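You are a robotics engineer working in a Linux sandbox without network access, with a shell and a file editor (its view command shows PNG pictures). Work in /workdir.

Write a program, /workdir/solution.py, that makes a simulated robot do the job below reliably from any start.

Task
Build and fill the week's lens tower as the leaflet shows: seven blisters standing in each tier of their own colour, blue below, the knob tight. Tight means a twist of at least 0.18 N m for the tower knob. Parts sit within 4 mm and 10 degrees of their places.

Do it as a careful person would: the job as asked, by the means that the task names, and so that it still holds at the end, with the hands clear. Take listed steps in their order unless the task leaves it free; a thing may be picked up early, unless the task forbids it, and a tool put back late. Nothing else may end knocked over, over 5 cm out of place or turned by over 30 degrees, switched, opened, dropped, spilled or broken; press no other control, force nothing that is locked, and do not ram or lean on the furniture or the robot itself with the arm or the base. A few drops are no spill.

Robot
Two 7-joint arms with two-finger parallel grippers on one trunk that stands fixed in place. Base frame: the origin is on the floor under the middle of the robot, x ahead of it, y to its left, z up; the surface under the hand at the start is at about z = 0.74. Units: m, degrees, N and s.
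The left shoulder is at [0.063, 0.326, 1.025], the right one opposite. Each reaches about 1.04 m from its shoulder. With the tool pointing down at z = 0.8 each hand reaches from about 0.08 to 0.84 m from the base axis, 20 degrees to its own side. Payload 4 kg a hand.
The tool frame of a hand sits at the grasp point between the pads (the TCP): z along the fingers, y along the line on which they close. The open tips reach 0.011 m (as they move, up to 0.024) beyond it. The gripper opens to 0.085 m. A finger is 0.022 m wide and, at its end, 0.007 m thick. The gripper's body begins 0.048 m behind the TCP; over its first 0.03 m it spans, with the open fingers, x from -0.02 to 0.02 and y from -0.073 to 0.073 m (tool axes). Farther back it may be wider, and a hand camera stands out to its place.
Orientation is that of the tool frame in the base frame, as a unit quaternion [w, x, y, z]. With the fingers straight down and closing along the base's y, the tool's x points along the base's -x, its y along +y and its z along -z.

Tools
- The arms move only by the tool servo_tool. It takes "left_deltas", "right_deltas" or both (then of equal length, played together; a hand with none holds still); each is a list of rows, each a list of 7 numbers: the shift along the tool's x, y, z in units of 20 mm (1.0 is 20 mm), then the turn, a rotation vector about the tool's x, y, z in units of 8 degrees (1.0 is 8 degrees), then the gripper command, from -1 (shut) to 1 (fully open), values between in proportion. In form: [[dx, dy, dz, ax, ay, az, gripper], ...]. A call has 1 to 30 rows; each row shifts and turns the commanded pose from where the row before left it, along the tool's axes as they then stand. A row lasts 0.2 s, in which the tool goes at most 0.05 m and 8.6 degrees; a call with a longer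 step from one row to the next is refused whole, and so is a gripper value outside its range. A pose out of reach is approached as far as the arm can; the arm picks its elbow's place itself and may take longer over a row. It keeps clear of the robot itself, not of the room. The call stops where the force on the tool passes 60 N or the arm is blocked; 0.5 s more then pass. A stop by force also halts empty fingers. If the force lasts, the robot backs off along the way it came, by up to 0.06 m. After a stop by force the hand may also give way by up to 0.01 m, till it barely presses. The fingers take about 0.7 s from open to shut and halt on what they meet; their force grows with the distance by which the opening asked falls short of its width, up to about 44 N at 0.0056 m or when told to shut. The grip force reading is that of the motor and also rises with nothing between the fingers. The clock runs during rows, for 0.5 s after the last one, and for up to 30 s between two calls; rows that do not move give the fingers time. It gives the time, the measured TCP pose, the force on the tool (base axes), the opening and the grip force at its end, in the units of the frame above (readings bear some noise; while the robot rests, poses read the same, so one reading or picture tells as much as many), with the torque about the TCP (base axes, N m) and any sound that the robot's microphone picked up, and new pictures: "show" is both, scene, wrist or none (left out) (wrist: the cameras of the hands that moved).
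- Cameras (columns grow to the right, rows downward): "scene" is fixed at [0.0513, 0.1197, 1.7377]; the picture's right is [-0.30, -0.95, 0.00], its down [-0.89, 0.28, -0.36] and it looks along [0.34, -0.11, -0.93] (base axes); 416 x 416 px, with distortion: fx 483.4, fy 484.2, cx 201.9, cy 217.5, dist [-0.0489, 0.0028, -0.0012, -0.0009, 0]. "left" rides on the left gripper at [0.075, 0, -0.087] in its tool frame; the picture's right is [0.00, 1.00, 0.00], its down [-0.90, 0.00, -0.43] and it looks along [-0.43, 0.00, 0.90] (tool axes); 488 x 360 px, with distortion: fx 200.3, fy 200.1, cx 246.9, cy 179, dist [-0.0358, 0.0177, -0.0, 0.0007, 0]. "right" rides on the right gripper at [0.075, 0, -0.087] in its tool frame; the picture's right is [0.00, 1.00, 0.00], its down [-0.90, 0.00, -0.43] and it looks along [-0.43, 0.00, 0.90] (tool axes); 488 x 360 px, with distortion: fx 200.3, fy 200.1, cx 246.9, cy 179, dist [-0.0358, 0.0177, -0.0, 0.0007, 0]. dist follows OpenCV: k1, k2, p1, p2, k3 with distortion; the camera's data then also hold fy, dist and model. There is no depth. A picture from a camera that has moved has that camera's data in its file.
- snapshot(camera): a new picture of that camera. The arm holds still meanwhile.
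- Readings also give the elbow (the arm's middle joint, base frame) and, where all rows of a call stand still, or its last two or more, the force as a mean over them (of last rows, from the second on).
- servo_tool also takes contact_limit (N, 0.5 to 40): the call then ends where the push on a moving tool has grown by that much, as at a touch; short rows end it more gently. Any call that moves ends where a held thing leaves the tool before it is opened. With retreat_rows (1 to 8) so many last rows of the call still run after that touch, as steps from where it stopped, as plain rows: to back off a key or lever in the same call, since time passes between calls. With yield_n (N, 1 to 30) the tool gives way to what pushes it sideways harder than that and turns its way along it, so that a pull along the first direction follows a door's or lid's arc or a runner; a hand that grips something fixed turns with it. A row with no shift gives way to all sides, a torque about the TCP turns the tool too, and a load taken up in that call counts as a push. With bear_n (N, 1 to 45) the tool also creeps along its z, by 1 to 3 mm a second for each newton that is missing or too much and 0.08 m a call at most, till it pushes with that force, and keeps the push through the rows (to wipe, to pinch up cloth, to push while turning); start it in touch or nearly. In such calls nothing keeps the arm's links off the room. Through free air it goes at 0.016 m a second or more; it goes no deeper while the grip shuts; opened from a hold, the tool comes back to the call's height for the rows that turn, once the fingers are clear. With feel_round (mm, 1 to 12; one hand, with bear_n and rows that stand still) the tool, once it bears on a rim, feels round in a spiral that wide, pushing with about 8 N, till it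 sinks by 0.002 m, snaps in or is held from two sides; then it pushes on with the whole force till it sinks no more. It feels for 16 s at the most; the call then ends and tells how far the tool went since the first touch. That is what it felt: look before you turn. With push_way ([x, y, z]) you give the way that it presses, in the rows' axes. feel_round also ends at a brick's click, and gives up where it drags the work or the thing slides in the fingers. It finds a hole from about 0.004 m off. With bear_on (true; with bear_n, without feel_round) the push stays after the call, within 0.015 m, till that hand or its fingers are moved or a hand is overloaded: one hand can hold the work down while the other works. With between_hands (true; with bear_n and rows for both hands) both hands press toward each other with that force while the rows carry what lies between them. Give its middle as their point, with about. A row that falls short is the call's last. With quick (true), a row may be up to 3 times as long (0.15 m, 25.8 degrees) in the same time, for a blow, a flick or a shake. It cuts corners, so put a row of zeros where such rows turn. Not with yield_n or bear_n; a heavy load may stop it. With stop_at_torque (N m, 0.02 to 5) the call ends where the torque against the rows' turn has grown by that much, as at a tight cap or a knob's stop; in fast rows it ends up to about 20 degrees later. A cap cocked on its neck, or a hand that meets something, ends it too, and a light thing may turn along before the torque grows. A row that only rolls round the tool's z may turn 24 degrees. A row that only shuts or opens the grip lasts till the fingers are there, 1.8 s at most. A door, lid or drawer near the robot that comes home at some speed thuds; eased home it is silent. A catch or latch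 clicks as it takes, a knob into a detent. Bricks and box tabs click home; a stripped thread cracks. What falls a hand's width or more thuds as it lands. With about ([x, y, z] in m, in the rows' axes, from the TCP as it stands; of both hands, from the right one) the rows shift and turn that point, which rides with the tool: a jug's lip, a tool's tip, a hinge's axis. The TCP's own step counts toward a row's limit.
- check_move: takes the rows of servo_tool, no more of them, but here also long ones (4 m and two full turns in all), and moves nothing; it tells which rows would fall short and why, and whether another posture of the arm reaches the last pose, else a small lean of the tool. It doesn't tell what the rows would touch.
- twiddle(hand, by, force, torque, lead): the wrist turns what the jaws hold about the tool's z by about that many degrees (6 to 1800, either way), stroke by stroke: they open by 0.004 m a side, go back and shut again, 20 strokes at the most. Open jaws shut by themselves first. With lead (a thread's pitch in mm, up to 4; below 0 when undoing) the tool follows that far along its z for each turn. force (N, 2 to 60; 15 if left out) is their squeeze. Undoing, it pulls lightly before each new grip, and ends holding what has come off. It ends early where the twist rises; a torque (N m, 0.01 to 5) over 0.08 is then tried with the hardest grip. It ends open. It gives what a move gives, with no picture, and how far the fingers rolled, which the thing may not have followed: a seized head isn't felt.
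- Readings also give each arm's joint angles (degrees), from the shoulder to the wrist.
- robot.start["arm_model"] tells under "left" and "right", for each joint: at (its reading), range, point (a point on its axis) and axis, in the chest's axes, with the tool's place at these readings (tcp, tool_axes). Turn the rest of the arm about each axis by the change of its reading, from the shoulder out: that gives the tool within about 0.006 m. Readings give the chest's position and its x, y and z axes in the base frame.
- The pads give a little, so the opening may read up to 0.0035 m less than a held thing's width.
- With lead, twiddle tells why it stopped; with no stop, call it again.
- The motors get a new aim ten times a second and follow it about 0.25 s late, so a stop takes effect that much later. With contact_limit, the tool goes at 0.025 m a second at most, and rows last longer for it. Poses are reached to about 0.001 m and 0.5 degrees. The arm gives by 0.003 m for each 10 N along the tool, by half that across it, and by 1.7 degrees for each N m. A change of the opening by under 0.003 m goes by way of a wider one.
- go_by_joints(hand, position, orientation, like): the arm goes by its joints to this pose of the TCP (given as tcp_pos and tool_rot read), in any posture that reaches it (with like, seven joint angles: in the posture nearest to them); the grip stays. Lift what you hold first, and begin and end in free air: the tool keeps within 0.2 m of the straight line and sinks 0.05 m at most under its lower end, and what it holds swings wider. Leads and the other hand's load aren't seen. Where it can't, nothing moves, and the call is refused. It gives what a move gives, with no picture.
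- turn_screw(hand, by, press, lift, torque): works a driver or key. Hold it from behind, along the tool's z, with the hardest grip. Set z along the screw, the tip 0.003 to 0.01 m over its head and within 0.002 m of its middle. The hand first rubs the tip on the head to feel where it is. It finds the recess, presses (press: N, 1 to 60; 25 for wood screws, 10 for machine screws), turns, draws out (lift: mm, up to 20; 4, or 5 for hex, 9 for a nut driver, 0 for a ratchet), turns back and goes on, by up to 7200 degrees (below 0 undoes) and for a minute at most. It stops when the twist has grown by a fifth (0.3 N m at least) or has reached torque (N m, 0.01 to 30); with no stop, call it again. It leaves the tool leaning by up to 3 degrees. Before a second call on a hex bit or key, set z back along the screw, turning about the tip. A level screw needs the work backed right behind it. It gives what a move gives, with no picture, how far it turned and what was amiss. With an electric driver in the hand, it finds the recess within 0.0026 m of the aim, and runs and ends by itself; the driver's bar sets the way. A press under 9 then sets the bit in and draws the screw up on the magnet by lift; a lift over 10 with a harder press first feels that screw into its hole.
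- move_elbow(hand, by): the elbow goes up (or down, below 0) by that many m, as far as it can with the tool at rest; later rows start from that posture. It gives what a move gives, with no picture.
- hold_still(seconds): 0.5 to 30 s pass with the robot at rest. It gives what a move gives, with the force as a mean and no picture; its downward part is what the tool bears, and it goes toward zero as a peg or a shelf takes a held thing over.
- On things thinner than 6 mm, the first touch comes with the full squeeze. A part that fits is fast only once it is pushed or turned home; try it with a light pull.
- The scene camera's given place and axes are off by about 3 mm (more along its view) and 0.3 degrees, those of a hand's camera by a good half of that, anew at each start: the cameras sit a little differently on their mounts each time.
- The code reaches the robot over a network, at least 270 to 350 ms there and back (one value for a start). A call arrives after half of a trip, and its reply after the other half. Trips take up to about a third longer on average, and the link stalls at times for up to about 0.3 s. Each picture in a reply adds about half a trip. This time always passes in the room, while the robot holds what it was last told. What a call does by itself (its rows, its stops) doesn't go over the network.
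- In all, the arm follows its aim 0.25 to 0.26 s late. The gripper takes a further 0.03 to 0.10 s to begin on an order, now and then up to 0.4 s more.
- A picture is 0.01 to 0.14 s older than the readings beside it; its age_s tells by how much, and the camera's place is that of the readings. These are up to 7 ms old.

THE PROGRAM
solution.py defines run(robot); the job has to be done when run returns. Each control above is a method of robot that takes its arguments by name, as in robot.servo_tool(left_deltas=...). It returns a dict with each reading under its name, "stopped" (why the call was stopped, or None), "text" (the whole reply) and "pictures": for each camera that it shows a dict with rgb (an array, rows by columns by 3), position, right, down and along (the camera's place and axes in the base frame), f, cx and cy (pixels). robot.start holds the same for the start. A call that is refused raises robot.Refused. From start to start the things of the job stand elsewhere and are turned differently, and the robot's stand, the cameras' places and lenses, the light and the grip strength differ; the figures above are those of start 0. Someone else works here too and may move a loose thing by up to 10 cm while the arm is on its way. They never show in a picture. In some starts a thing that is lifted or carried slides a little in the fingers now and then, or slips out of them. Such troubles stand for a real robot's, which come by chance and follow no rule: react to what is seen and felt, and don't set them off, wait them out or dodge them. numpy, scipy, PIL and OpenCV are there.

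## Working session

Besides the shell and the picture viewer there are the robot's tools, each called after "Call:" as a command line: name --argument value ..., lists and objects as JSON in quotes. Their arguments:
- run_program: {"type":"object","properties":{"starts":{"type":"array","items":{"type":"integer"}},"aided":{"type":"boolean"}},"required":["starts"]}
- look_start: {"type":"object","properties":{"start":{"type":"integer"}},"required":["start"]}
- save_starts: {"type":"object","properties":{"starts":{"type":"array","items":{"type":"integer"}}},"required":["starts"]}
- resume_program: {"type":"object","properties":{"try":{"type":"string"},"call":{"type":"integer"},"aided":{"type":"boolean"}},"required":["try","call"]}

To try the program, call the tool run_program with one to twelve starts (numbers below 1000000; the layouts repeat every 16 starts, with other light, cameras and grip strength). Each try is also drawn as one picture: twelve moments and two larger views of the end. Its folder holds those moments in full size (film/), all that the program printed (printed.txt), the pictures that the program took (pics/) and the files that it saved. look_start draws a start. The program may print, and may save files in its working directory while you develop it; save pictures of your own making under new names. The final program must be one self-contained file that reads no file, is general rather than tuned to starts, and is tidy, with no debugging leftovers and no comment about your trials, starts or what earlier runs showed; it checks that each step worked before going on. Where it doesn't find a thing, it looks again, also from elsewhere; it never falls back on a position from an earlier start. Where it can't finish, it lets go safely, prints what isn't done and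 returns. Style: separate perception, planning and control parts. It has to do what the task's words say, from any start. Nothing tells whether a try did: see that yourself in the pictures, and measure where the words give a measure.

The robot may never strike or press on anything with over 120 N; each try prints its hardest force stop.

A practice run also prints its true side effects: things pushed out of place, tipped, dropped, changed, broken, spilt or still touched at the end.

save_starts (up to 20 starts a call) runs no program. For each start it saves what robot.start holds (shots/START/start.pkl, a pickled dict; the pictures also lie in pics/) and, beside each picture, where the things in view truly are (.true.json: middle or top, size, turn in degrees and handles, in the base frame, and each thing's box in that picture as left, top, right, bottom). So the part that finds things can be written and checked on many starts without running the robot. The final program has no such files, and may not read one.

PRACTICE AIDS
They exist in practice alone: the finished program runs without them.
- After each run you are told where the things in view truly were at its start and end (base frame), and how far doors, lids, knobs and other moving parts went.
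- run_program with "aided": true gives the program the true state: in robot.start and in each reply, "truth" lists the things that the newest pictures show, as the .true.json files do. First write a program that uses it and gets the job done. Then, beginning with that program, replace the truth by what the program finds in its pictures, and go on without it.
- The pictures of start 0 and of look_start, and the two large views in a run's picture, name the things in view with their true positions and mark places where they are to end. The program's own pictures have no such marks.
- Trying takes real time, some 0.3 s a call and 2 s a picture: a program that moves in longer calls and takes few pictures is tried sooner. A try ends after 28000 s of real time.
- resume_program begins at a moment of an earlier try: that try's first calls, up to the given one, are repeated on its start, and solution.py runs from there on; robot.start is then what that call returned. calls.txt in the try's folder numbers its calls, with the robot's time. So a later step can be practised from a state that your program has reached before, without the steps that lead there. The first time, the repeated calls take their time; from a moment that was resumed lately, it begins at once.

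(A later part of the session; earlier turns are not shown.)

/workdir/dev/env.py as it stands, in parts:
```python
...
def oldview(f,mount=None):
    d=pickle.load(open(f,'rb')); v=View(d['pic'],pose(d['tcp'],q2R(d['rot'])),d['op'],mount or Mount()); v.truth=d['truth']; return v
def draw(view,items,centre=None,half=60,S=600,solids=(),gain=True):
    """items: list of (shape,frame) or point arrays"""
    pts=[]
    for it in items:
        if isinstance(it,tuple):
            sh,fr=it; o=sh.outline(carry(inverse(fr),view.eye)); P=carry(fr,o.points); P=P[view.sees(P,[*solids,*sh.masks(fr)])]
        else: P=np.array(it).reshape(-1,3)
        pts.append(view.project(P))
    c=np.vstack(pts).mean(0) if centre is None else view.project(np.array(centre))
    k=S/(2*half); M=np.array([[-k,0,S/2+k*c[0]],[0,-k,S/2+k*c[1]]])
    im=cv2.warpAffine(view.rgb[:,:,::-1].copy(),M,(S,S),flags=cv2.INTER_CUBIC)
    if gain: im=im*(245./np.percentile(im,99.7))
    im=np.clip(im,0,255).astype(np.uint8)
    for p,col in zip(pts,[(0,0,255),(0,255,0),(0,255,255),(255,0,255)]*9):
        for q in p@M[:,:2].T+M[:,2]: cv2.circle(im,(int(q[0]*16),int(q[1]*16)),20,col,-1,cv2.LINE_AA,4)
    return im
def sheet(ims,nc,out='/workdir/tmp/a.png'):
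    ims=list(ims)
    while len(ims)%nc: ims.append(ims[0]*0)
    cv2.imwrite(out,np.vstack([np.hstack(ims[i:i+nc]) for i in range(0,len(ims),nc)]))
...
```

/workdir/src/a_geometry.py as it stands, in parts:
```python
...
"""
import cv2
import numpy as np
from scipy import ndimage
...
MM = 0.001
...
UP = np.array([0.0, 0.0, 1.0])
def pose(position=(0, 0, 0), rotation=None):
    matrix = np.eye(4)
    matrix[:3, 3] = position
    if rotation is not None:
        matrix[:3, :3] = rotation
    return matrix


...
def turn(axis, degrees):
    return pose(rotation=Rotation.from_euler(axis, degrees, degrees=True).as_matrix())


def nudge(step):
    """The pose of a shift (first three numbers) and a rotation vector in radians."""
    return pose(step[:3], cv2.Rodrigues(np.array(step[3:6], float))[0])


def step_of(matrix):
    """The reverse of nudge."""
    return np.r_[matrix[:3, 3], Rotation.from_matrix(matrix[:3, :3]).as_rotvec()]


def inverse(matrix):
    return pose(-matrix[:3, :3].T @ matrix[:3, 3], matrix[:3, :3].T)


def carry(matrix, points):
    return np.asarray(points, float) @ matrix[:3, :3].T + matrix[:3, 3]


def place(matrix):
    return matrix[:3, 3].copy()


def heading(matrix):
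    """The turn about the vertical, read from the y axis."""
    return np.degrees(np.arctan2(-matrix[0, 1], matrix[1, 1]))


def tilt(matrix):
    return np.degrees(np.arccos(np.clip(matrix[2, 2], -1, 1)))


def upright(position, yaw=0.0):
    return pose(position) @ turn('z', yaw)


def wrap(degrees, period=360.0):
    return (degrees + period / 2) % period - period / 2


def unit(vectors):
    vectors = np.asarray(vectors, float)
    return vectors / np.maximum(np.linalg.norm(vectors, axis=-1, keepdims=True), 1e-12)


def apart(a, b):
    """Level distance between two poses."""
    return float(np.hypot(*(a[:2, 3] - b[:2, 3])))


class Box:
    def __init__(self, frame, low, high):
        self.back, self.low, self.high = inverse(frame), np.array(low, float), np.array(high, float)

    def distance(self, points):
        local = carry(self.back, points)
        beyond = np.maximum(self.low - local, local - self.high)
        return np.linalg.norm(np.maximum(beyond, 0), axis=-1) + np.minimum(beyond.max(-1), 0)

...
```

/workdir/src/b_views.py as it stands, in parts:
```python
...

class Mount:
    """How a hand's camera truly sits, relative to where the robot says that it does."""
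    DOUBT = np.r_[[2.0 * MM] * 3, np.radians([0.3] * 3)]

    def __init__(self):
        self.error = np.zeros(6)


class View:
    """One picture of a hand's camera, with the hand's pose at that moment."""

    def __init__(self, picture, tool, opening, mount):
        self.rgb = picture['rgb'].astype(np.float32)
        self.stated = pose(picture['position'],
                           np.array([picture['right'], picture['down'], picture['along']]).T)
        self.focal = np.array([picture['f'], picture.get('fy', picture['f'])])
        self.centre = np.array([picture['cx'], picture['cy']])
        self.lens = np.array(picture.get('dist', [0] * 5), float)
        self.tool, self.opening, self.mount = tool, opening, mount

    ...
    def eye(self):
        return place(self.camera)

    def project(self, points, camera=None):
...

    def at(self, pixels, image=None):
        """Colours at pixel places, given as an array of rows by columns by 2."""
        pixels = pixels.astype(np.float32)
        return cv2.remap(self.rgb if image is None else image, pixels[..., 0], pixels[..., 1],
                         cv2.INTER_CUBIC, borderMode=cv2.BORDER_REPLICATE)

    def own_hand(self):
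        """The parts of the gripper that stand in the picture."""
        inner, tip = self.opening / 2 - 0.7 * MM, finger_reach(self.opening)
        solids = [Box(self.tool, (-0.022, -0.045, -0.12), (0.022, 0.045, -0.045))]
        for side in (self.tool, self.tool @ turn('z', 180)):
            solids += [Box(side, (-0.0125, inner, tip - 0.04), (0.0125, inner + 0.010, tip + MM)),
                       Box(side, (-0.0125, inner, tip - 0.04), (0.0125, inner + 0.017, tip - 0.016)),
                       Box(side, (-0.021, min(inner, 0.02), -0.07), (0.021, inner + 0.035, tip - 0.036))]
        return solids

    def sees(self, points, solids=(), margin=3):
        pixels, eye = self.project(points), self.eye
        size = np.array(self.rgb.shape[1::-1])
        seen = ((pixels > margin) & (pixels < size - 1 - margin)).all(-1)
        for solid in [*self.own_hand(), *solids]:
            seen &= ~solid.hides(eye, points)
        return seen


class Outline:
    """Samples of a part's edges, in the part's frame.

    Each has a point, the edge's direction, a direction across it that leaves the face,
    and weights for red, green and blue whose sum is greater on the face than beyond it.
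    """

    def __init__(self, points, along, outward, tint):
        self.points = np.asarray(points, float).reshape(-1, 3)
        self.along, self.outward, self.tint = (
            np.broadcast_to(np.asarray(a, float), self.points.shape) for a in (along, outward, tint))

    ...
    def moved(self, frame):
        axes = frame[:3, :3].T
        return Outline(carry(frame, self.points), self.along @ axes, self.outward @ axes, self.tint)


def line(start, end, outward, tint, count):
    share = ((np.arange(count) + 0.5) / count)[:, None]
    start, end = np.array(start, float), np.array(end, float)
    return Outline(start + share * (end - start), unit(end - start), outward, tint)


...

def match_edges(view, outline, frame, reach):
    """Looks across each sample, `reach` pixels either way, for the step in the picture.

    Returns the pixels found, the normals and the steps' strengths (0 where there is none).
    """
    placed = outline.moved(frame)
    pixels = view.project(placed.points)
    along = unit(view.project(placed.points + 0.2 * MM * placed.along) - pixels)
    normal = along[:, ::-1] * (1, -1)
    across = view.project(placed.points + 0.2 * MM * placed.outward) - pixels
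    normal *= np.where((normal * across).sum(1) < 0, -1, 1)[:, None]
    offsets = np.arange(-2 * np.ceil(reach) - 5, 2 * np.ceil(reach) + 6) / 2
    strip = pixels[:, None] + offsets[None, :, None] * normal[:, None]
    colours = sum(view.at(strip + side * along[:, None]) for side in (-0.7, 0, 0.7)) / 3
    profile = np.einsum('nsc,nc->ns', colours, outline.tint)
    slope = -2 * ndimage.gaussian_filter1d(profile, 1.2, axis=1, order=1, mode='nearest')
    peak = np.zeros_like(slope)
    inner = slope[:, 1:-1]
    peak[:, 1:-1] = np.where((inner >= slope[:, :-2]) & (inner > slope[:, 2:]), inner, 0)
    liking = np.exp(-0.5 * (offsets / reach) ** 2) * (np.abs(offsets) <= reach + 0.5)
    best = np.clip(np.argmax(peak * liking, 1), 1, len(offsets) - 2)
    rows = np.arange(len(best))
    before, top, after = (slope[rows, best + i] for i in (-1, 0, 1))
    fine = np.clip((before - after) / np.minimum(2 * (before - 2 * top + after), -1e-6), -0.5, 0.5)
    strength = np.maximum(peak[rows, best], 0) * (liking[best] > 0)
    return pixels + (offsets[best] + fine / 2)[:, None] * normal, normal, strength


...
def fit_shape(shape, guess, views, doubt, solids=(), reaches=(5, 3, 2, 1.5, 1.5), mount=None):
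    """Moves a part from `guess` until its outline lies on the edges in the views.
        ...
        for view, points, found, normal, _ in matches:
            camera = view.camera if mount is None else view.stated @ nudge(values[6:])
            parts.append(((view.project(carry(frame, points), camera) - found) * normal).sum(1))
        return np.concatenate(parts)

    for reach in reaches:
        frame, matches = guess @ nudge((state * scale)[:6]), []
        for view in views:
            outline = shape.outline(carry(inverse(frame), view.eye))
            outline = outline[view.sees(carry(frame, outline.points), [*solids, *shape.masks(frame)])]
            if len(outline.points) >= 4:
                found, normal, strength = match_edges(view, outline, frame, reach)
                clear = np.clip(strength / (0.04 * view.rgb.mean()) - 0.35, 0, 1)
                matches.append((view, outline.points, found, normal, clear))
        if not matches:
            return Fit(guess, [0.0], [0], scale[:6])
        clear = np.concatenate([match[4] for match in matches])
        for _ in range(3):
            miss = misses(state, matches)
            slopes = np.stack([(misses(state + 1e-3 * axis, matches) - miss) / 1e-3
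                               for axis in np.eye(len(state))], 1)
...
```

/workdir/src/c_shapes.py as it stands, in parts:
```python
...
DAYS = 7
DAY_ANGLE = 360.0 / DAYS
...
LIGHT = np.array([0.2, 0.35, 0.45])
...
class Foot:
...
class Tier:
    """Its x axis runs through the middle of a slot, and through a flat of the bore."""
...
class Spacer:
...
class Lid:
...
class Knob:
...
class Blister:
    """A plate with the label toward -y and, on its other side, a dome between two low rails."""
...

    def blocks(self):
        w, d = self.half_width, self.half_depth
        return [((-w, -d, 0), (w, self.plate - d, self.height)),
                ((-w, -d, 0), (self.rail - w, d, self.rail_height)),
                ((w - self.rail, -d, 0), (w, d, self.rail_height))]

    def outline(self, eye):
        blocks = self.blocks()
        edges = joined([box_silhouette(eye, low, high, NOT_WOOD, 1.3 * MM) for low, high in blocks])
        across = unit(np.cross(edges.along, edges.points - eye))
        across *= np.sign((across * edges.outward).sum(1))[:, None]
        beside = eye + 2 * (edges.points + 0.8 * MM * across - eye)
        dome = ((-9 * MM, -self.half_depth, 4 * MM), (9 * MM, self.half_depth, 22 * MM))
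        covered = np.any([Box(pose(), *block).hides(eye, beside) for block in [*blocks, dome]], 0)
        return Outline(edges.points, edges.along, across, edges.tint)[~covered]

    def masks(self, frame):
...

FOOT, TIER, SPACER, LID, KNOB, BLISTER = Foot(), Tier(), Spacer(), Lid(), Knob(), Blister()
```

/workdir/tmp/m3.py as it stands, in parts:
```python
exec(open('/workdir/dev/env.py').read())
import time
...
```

View /workdir/tmp/a.png

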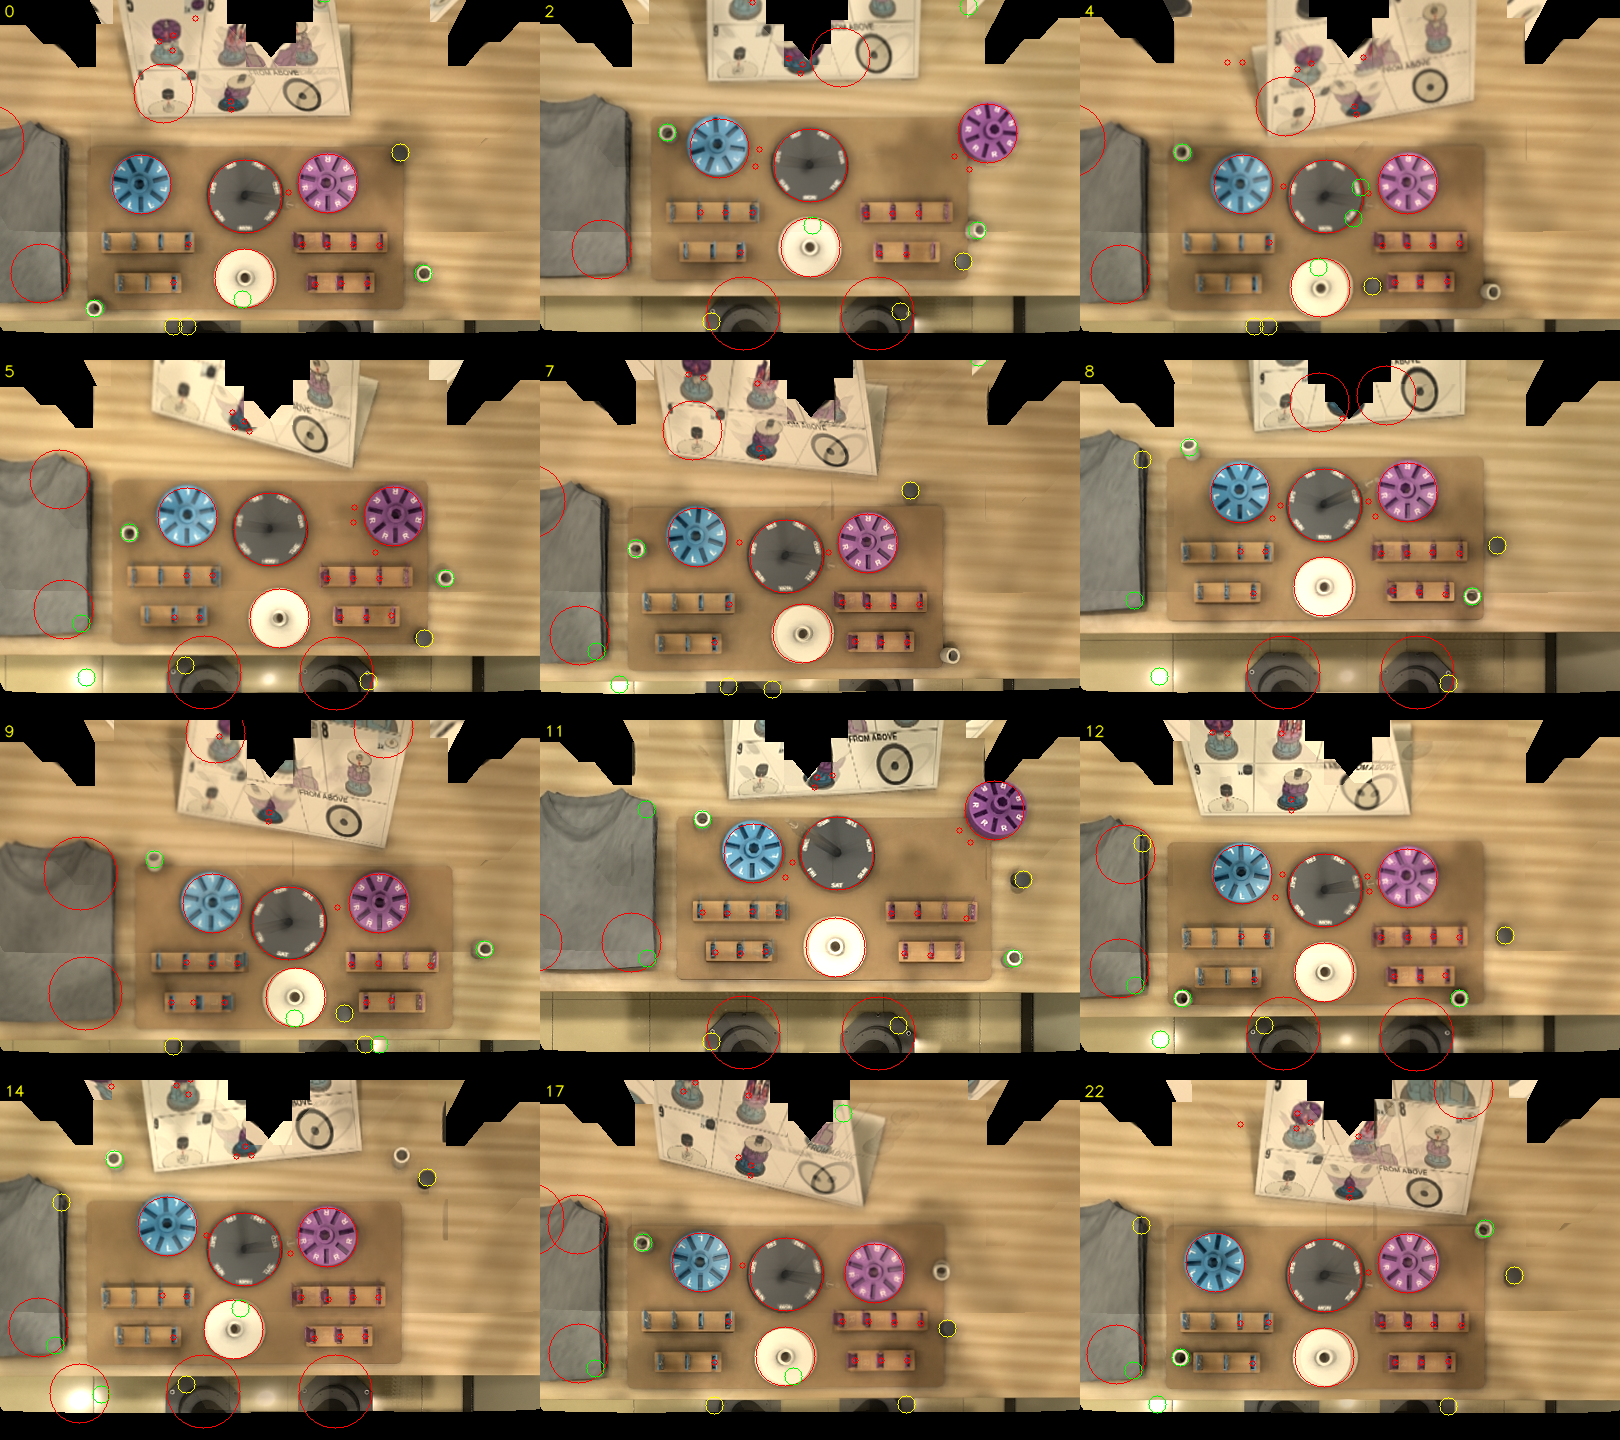

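```bash
cd /workdir && python - <<'E'
import re
s=open('src/b_views.py').read()
s=s.replace('''    def __init__(self, picture, tool, opening, mount):
        self.rgb = picture['rgb'].astype(np.float32)
''','''    def __init__(self, picture, tool, opening, mount):
        self.rgb = balanced(picture['rgb'])
''')
s=s.replace('''class View:
''','''def balanced(rgb):
    """The picture, scaled so that the table and the mat have their usual colour."""
    colours = np.maximum(rgb[rgb.shape[0] // 3::3, ::3].reshape(-1, 3).astype(np.float32), 1)
    warm = colours[(colours[:, 0] > 1.25 * colours[:, 2]) & (colours[:, 1] > colours[:, 2]) & (colours[:, 0] > 50)]
    wood = warm if len(warm) > 0.05 * len(colours) else colours
    typical = np.median(wood / wood[:, :1], 0) * np.median(wood[:, 0])
    return (rgb * (WOOD_COLOUR / typical)).astype(np.float32)


class View:
''')
s=s.replace('''class Mount:''','''WOOD_COLOUR = np.array([1.0, 0.80, 0.53])
FAINT_EDGE = 0.025


class Mount:''')
s=s.replace('''    def at(self, pixels, image=None):
        """Colours at pixel places, given as an array of rows by columns by 2."""
        pixels = pixels.astype(np.float32)
        return cv2.remap(self.rgb if image is None else image, pixels[..., 0], pixels[..., 1],
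                         cv2.INTER_CUBIC, borderMode=cv2.BORDER_REPLICATE)

    def own_hand(self):''','''    def at(self, pixels, image=None):
        """Colours at pixel places, given as an array of rows by columns by 2."""
        return cv2.remap(self.rgb if image is None else image, pixels.astype(np.float32), None,
                         cv2.INTER_CUBIC if image is None else cv2.INTER_LINEAR,
                         borderMode=cv2.BORDER_REPLICATE)

    @cached_property
    def slopes(self):
        smooth = cv2.GaussianBlur(self.rgb, (0, 0), 0.8)
        return [cv2.Sobel(smooth, cv2.CV_32F, *order) / 8 for order in ((1, 0), (0, 1))]

    @cached_property
    def colours(self):
        """How much each pixel looks like each of the colours on the table, from 0 to 1."""
        red, green, blue = cv2.split(np.log(cv2.GaussianBlur(self.rgb, (0, 0), 0.6) + 0.04))
        cool, violet, level = blue - red, (red + blue) / 2 - green, np.exp((green + blue) / 2)
        plain = soft(cool, -0.42, -0.25) * soft(cool, 0.5, 0.3) * soft(violet, 0.2, 0.1)
        return {'blue': soft(cool, 0.15, 0.45) * soft(violet, 0.15, 0.05),
                'purple': soft(violet, 0.12, 0.32) * soft(cool, -0.55, -0.35),
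                'white': plain * soft(level, 0.55, 0.75),
                'dark': plain * soft(level, 0.70, 0.50),
                'wood': soft(cool, -0.28, -0.45) * soft(violet, 0.15, 0.05),
                'light': blue}

    @cached_property
    def open_sight(self):
        """1 in the pixels that show the room, 0 at the rim and where the gripper stands."""
        sight = np.zeros(self.rgb.shape[:2], np.float32)
        sight[3:-3, 3:-3] = 1
        for box in self.own_hand:
            hull = cv2.convexHull(np.round(self.project(box.corners())).astype(np.int32))
            cv2.fillConvexPoly(sight, hull, 0)
        return sight

    @cached_property
    def own_hand(self):''')
s=s.replace("[*self.own_hand(), *solids]","[*self.own_hand, *solids]")
a=s.index('def match_edges'); b=s.index('    offsets = np.arange(-2 * np.ceil')
s=s[:a]+'''def in_sight(shape, frame, view, solids):
    outline = shape.outline(carry(inverse(frame), view.eye))
    return outline[view.sees(carry(frame, outline.points), [*solids, *shape.masks(frame)])]


def in_picture(view, outline, frame):
    """The samples' pixels, with the directions along the edges and out across them."""
    placed = outline.moved(frame)
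    pixels, ahead, outside = view.project(
        placed.points + 0.2 * MM * np.array([0 * placed.along, placed.along, placed.outward]))
    along = unit(ahead - pixels)
    normal = along[:, ::-1] * (1, -1)
    return pixels, along, normal * np.where((normal * (outside - pixels)).sum(1) < 0, -1, 1)[:, None]


def search_shape(shape, guesses, views, span, cell=1.5 * MM, solids=()):
    """Shifts each guess level by up to `span`; gives (score, pose) for each, best first."""
    steps = np.arange(-int(span / cell), int(span / cell) + 1) * cell
    offsets = np.array([(x, y, 0) for x in steps for y in steps if np.hypot(x, y) <= span + cell / 2])
    results = []
    for guess in guesses:
        total, count = np.zeros(len(offsets)), 0
        for view in views:
            outline = in_sight(shape, guess, view, solids)
            if len(outline.points) < 4:
                continue
            _, _, normal = in_picture(view, outline, guess)
            pixels = view.project(carry(guess, outline.points)[:, None] + offsets)
            response = -sum(np.einsum('nsc,nc->ns', view.at(pixels, slope), outline.tint * normal[:, [axis]])
                            for axis, slope in enumerate(view.slopes))
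            total += (response / (np.abs(response) + FAINT_EDGE)).sum(0)
            count += len(normal)
        results.append((total.max() / (count + 10), pose(offsets[total.argmax()]) @ guess))
    return sorted(results, key=lambda result: -result[0])


def match_edges(view, outline, frame, reach):
    """Looks across each sample, `reach` pixels either way, for the step in the picture.

    Returns the pixels found, the normals and the steps' strengths (0 where there is none).
    """
    pixels, along, normal = in_picture(view, outline, frame)
'''+s[b:]
s=s.replace('''            outline = shape.outline(carry(inverse(frame), view.eye))
            outline = outline[view.sees(carry(frame, outline.points), [*solids, *shape.masks(frame)])]
''','''            outline = in_sight(shape, frame, view, solids)
''')
s=s.replace("strength / (0.04 * view.rgb.mean()) - 0.35","strength / FAINT_EDGE - 0.35")
open('src/b_views.py','w').write(s)
s=open('src/a_geometry.py').read()
s=s.replace("import cv2\n","from functools import cached_property\nfrom itertools import product\n\nimport cv2\n")
s=s.replace('''def apart(a, b):''','''def soft(values, low, high):
    """A ramp from 0 at `low` to 1 at `high`."""
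    return np.clip((values - low) / (high - low), 0, 1)


def apart(a, b):''')
s=s.replace('''np.array(high, float)

''','''np.array(high, float)

    def corners(self):
        return carry(inverse(self.back), list(product(*zip(self.low, self.high))))

''')
open('src/a_geometry.py','w').write(s)
s=open('src/c_shapes.py').read()
s=s.replace('''    def blocks(self):
        w, d = self.half_width, self.half_depth
        return [((-w, -d, 0), (w, self.plate - d, self.height)),
                ((-w, -d, 0), (self.rail - w, d, self.rail_height)),
                ((w - self.rail, -d, 0), (w, d, self.rail_height))]
''','''    def __init__(self, sunk=0.0):
        self.sunk = sunk

    def blocks(self):
        w, d, z = self.half_width, self.half_depth, self.sunk
        return [((-w, -d, z), (w, self.plate - d, self.height)),
                ((-w, -d, z), (self.rail - w, d, self.rail_height)),
                ((w - self.rail, -d, z), (w, d, self.rail_height))]
''')
s=s.replace('''        return Outline(edges.points, edges.along, across, edges.tint)[~covered]
''','''        if self.sunk:
            covered |= edges.points[:, 2] < self.sunk + 0.5 * MM
        return Outline(edges.points, edges.along, across, edges.tint)[~covered]
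''')
s=s.replace('''FOOT, TIER, SPACER, LID, KNOB, BLISTER = Foot(), Tier(), Spacer(), Lid(), Knob(), Blister()
''','''class Leaflet:
    """Its origin is the middle of its lower edge; it leans back along x."""
    half_width, length, lean = 0.215, 0.30, 32.0

    def outline(self, eye):
        w, tint = self.half_width, (-0.7, 0, 1.0)
        edges = line((0, -w, 0), (0, w, 0), -UP, tint, 40)
        for y in (-w, w):
            edges += line((0, y, 0), (0, y, 0.6 * self.length), (0, y / w, 0), tint, 20)
        return edges.moved(turn('y', self.lean))

    def masks(self, frame):
        return []

    def solids(self, frame):
        return [Box(frame @ turn('y', self.lean), (0, -self.half_width, 0), (0.15, self.half_width, self.length))]


FOOT, TIER, SPACER, LID, KNOB, LEAFLET = Foot(), Tier(), Spacer(), Lid(), Knob(), Leaflet()
BLISTER, SUNK_BLISTER = Blister(), Blister(sunk=16 * MM)
''')
open('src/c_shapes.py','w').write(s)
s=open('dev/env.py').read()
s=s.replace("if gain: im=im*(245./np.percentile(im,99.7))","im=im*(245./np.percentile(im,99.7) if gain else 150)")
open('dev/env.py','w').write(s)
E
cat > src/d_search.py <<'E'

# ======================================================================================
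# Perception: finding the parts on the table
# ======================================================================================

CELL = 2.5 * MM
GRID = np.stack(np.meshgrid(np.arange(0.12, 0.88, CELL), np.arange(-0.62, 0.62, CELL), indexing='ij'), -1)


class Overhead:
    """A view's colours laid out on a level plane, as a map seen from above."""

    def __init__(self, view, height):
        spots = np.dstack([GRID, np.full(GRID.shape[:2], height)])[::4, ::4]
        rows, columns = np.indices(GRID.shape[:2], np.float32) / 4
        self.view = view
        self.pixels = cv2.remap(view.project(spots).astype(np.float32), columns, rows, cv2.INTER_LINEAR,
                                borderMode=cv2.BORDER_REPLICATE)
        self.seen = view.at(self.pixels, view.open_sight)

    def ring(self, colour, inner, outer):
        """The mean of a colour in a ring round each cell, and the share of that ring in sight."""
        cells = np.arange(-int(outer / CELL), int(outer / CELL) + 1) * CELL
        span = np.hypot(*np.meshgrid(cells, cells))
        ring = ((span >= inner) & (span <= outer)).astype(np.float32)
        shade = self.view.at(self.pixels, self.view.colours[colour]) * self.seen
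        total, share = (cv2.filter2D(image, -1, ring / ring.sum(), borderType=cv2.BORDER_CONSTANT)
                        for image in (shade, self.seen))
        return total / np.maximum(share, 0.05), share


def disc_likeness(plan, colour, radius):
    inside, inside_seen = plan.ring(colour, 0, radius)
    beyond, beyond_seen = plan.ring(colour, radius + 6 * MM, radius + 16 * MM)
    wood, _ = plan.ring('wood', radius + 6 * MM, radius + 16 * MM)
    return (np.maximum(inside - 0.8 * beyond, 0) * soft(wood, 0.1, 0.5),
            soft(np.minimum(inside_seen, beyond_seen), 0.4, 1.0))


def spacer_likeness(plan):
    rim, _ = plan.ring('light', 10 * MM, 15 * MM)
    bore, _ = plan.ring('light', 0, 8 * MM)
    beyond, seen = plan.ring('light', 20 * MM, 28 * MM)
    wood, _ = plan.ring('wood', 20 * MM, 28 * MM)
    return (np.sqrt(soft(rim - beyond, 0, 0.6) * soft(rim - bore, -0.05, 0.6)) * soft(wood, 0.2, 0.6),
            soft(seen, 0.6, 1.0))


def blister_likeness(plan, colour):
    inside, seen = plan.ring(colour, 0, 10 * MM)
    wood, _ = plan.ring('wood', 22 * MM, 32 * MM)
    return np.sqrt(np.maximum(inside, 0)) * soft(wood, 0.2, 0.5), soft(seen, 0.7, 1.0)


def likely_places(views, height, likeness, spacing, most, keep_out=(), least=0.15):
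    """The level places that look most like a thing, taken over all the views that show them."""
    maps = [likeness(Overhead(view, height)) for view in views]
    score = sum(value * weight for value, weight in maps) / np.maximum(sum(weight for _, weight in maps), 0.5)
    for frame, radius in keep_out:
        score[np.hypot(GRID[..., 0] - frame[0, 3], GRID[..., 1] - frame[1, 3]) < radius] = 0
    places = []
    while len(places) < most and score.max() >= least:
        best = GRID[np.unravel_index(np.argmax(score), score.shape)]
        places.append(best)
        score[np.hypot(GRID[..., 0] - best[0], GRID[..., 1] - best[1]) < spacing] = 0
    return places


def foot_heading(views, frame):
    """The foot's turn, from the seven day labels; each faces a flat of the post."""
    angles = np.radians(np.arange(0, 360, 1.0))
    spots = np.array([np.c_[r * np.cos(angles), r * np.sin(angles), np.full(len(angles), FOOT.height)]
                      for r in np.arange(62, 69) * MM])
    spots, wave = carry(frame, spots), 0
    for view in views:
        seen = view.sees(spots, FOOT.masks(frame)).all(0)
        if seen.sum() > 100:
            light = np.log(view.at(view.project(spots)) @ LIGHT + 0.05).mean(0)[seen]
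            wave += ((light - light.mean()) * np.exp(1j * DAYS * angles[seen])).sum()
    return np.degrees(np.angle(wave)) / DAYS

E
cat > tmp/m4.py <<'E'
exec(open('/workdir/dev/env.py').read())
import time,copy
def measure(shape,names,views,f,doubt,label=''):
    sh=copy.copy(shape); fr=f
    for it in range(3):
        fit=fit_shape(sh,fr,views,doubt,reaches=(4,3,2) if it==0 else (2,)); fr=fit.pose
        M=[]
        for v in views:
            e=carry(inverse(fr),v.eye); o=sh.outline(e); k=v.sees(carry(fr,o.points),sh.masks(fr))
            if k.sum()<5: continue
            fo,n,sg=match_edges(v,o[k],fr,3 if it==0 else 2); M.append((v,e,k,fo,n,sg>0.02,o))
        def res(s2,F):
            out=[]
            for v,e,k,fo,n,ok,o0 in M:
                o=s2.outline(e)
                if len(o.points)!=len(k) or np.abs(o.points-o0.points).max()>1e-4: o=o0
                out.append((((v.project(carry(F,o.points[k]))-fo)*n).sum(1))[ok])
            return np.concatenate(out)
        r=res(sh,fr); J=[]; sc=np.r_[doubt[:3],np.radians(doubt[3:])]
        for a in np.eye(6): J.append((res(sh,fr@nudge(a*sc*1e-3))-r)/1e-3)
        for nm in names:
            s2=copy.copy(sh); setattr(s2,nm,getattr(sh,nm)+1e-6); J.append((res(s2,fr)-r)/1e-6*5e-3)
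        J=np.array(J).T; x=np.zeros(J.shape[1])
        for _ in range(8):
            w=1/(1+((r+J@x)/0.7)**2)/0.25; x=-np.linalg.solve(J.T@(J*w[:,None])+np.eye(len(x)),J.T@(w*r))
        fr=fr@nudge(x[:6]*sc)
        for nm,d in zip(names,x[6:]): setattr(sh,nm,getattr(sh,nm)+d*5e-3)
    print(label,'pos',place(fr)*1e3,'tilt %.1f sh %.2f'%(tilt(fr),fit.share),{n:round(float(getattr(sh,n))*1e3,1) for n in names})
    return sh,fr
ims=[]
for st in [11,12,7,17]:
    m=Mount(); V={n:oldview(f'runs/006_start{st}/left_{n}.pkl',m) for n in 'tier0 tier1 tier2 tier3 tier4 foot0 foot1 lid0 bl0 sp0 survey0.3 survey0.5'.split()}
    vs=list(V.values()); t0=time.time()
    p=likely_places(vs[-2:],0.766,lambda pl:disc_likeness(pl,'blue',0.058),0.1,1)[0]
    g=search_shape(TIER,[upright([*p,0.748],a) for a in np.arange(0,51,5.1)],vs[:1],0.009)[0]
    f=fit_shape(TIER,g[1],vs[:5],(.005,.005,.01,1,1,10),mount=m,reaches=(5,3,3,2,1.5,1.5)); print(st,'tier',round(g[0],2),f.share,place(f.pose)*1e3,time.time()-t0)
    p=likely_places(vs[-2:],0.762,lambda pl:disc_likeness(pl,'dark',0.072),0.1,1)[0]
    sh,fr=measure(FOOT,['radius','height'],vs[:9],upright([*p,0.748]),(.01,.01,1e-5,.3,.3,1e-3),'foot')
    ft=[t for t in V['foot0'].truth if t['name']=='tower foot'][0]; print('   yaw',[round(wrap(foot_heading([v],fr)+heading(fr)-ft['yaw'],DAY_ANGLE),1) for v in vs[:9]],ft['centre'])
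    if st==11: ims.append(draw(V['tier1'],[(sh,fr)],half=110,S=480))
    p=likely_places(vs[-2:],0.752,lambda pl:disc_likeness(pl,'white',0.058),0.1,1)[0]
    sh,fr=measure(LID,['radius','deck','height','bore'],vs[2:9],upright([*p,0.748]),(.01,.01,1e-5,.3,.3,1e-3),'lid')
    if st==11: ims.append(draw(V['bl0'],[(sh,fr)],half=70,S=480))
    t=[t for t in V['sp0'].truth if t['name']=='spacer ring' and t['centre'][1]>0][0]
    if t['tilt']==0:
        sh,fr=measure(SPACER,['radius','height','bore'],vs[:5]+[V['sp0']],upright([*t['centre'][:2],t['foot_top_z'][0]]),(.01,.01,1e-5,.3,.3,1e-3),'spacer')
        if st==11: ims.append(draw(V['tier1'],[(sh,fr)],half=35,S=480))
    bl=sorted([t['centre'] for t in V['bl0'].truth if t['name']=='blue lens blister'],key=lambda p:(-p[0],p[1]))
    for b in bl[:3]:
        sh,fr=measure(SUNK_BLISTER,['half_width','half_depth','height','plate','rail_height'],[V[k] for k in ('bl0','tier2','tier3','tier4','lid0')],upright([*b[:2],0.752]),(.005,.005,1e-5,1,1,2),'bl %s'%b[:2])
        if st==11: ims.append(draw(V['bl0'],[(sh,fr),(SUNK_BLISTER,fr)],half=35,S=480))
    g=search_shape(LEAFLET,[upright([0.68,0,0.742],a) for a in np.arange(-18,19,1.5)],vs[-2:],0.1,0.005)[0]
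    sh,fr=measure(LEAFLET,['half_width'],[vs[i] for i in (0,1,2,4,6,10,11)],g[1],(.02,.02,.005,.3,5,5),'leaflet %.2f'%g[0]); print('   ',np.degrees(step_of(fr)[3:]))
    if st in(11,17): ims.append(draw(V['survey0.5'],[(sh,fr)],half=160,S=480))
sheet(ims,4)
E
time python tmp/m4.py
```

```text
11 tier 0.82 1.0 [596.32 116.64 748.12] 0.9360561370849609
foot pos [594.3  -55.49 748.01] tilt 0.5 sh 0.92 {'radius': 74.3, 'height': 16.0}
   yaw [np.float64(12.4), np.float64(11.7), np.float64(11.9), np.float64(12.2), np.float64(11.6), np.float64(12.1), np.float64(12.5), np.float64(12.0), np.float64(-13.0)] [0.594, -0.054, 0.829]
lid pos [405.95 -51.29 748.02] tilt 1.8 sh 0.86 {'radius': 57.9, 'deck': 7.1, 'height': 16.8, 'bore': 10.3}
spacer pos [657.5  215.28 748.02] tilt 2.3 sh 0.92 {'radius': 15.4, 'height': 26.2, 'bore': 10.5}
bl [0.476, 0.065] pos [476.96  64.41 752.  ] tilt 1.3 sh 0.97 {'half_width': 13.7, 'half_depth': 4.0, 'height': 46.6, 'plate': 2.1, 'rail_height': 28.9}
bl [0.476, 0.117] pos [476.91 116.23 752.  ] tilt 0.5 sh 0.97 {'half_width': 13.7, 'half_depth': 4.0, 'height': 46.1, 'plate': 2.6, 'rail_height': 29.0}
bl [0.476, 0.169] pos [477.15 168.21 752.  ] tilt 0.7 sh 0.94 {'half_width': 13.7, 'half_depth': 3.9, 'height': 46.5, 'plate': 2.4, 'rail_height': 27.8}
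leaflet 0.52 pos [722.43 -50.46 745.54] tilt 2.2 sh 0.99 {'half_width': 211.6}
    [ 0.23 -2.16  3.55]
12 tier 0.78 0.9985935302390999 [554.12 215.23 747.36] 0.7749645709991455
foot pos [521.5   49.27 748.  ] tilt 0.8 sh 0.74 {'radius': 73.9, 'height': 16.0}
   yaw [np.float64(13.4), np.float64(12.1), np.float64(12.6), np.float64(13.3), np.float64(13.5), np.float64(13.7), np.float64(13.8), np.float64(13.2), np.float64(13.9)] [0.521, 0.05, 0.829]
lid pos [355.42  47.64 748.02] tilt 1.8 sh 0.75 {'radius': 58.0, 'deck': 6.4, 'height': 15.9, 'bore': 10.3}
spacer pos [303.31 328.64 748.01] tilt 1.8 sh 0.52 {'radius': 15.3, 'height': 26.2, 'bore': 10.4}
bl [0.426, 0.165] pos [423.58 161.84 752.04] tilt 3.6 sh 0.75 {'half_width': 13.1, 'half_depth': 4.2, 'height': 47.3, 'plate': 2.9, 'rail_height': 26.5}
bl [0.426, 0.217] pos [422.8  215.87 752.03] tilt 0.4 sh 0.75 {'half_width': 13.3, 'half_depth': 4.2, 'height': 47.3, 'plate': 2.7, 'rail_height': 24.6}
bl [0.426, 0.269] pos [423.79 267.14 751.97] tilt 0.8 sh 0.64 {'half_width': 11.6, 'half_depth': 3.9, 'height': 47.7, 'plate': 3.0, 'rail_height': 29.1}
leaflet 0.55 pos [677.43  92.31 745.97] tilt 1.7 sh 0.91 {'half_width': 209.8}
    [-0.16 -1.72  0.39]
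7 tier 0.8 1.0 [509.48 227.67 748.62] 0.749375581741333
foot pos [470.13  50.45 748.  ] tilt 0.5 sh 0.89 {'radius': 74.4, 'height': 16.3}
   yaw [np.float64(12.6), np.float64(10.5), np.float64(-12.9), np.float64(12.7), np.float64(12.1), np.float64(13.2), np.float64(13.4), np.float64(12.9), np.float64(13.8)] [0.471, 0.05, 0.829]
lid pos [312.67  15.25 748.01] tilt 2.0 sh 0.84 {'radius': 58.3, 'deck': 7.3, 'height': 16.9, 'bore': 10.2}
spacer pos [482.29 344.87 748.02] tilt 2.2 sh 0.92 {'radius': 15.5, 'height': 26.3, 'bore': 10.4}
bl [0.376, 0.165] pos [373.2  163.94 752.02] tilt 2.4 sh 0.94 {'half_width': 13.1, 'half_depth': 4.7, 'height': 47.1, 'plate': 3.2, 'rail_height': 27.7}
bl [0.376, 0.217] pos [373.93 217.73 751.99] tilt 0.7 sh 0.95 {'half_width': 13.4, 'half_depth': 4.1, 'height': 47.3, 'plate': 3.0, 'rail_height': 28.1}
bl [0.376, 0.269] pos [374.21 270.97 752.  ] tilt 2.8 sh 0.89 {'half_width': 13.5, 'half_depth': 3.6, 'height': 47.8, 'plate': 2.6, 'rail_height': 28.3}
leaflet 0.50 pos [658.52  76.38 743.32] tilt 2.1 sh 0.99 {'half_width': 212.2}
    [ 0.24 -2.07 -6.04]
17 tier 0.8 1.0 [497.08 218.25 747.45] 0.7671644687652588
foot pos [472.03  50.08 748.01] tilt 0.8 sh 0.92 {'radius': 74.3, 'height': 15.0}
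   yaw [np.float64(12.4), np.float64(12.3), np.float64(12.0), np.float64(12.2), np.float64(12.2), np.float64(12.8), np.float64(13.1), np.float64(12.9), np.float64(13.2)] [0.471, 0.05, 0.829]
lid pos [306.83  50.23 748.01] tilt 1.3 sh 0.94 {'radius': 58.2, 'deck': 5.9, 'height': 16.2, 'bore': 10.2}
spacer pos [532.88 331.12 748.02] tilt 2.3 sh 0.92 {'radius': 15.4, 'height': 25.5, 'bore': 10.4}
bl [0.376, 0.165] pos [377.34 165.81 752.  ] tilt 0.9 sh 0.93 {'half_width': 13.5, 'half_depth': 4.0, 'height': 45.5, 'plate': 2.5, 'rail_height': 28.0}
bl [0.376, 0.217] pos [377.44 217.52 751.99] tilt 0.1 sh 0.97 {'half_width': 13.5, 'half_depth': 4.2, 'height': 45.6, 'plate': 2.8, 'rail_height': 27.9}
bl [0.376, 0.269] pos [377.69 270.05 752.  ] tilt 1.4 sh 0.97 {'half_width': 13.6, 'half_depth': 3.8, 'height': 46.3, 'plate': 2.4, 'rail_height': 27.3}
leaflet 0.48 pos [660.23 100.18 743.28] tilt 1.9 sh 0.98 {'half_width': 211.3}
    [  0.15  -1.94 -13.93]
real	0m36.269s
user	0m36.211s
sys	0m0.455s
```

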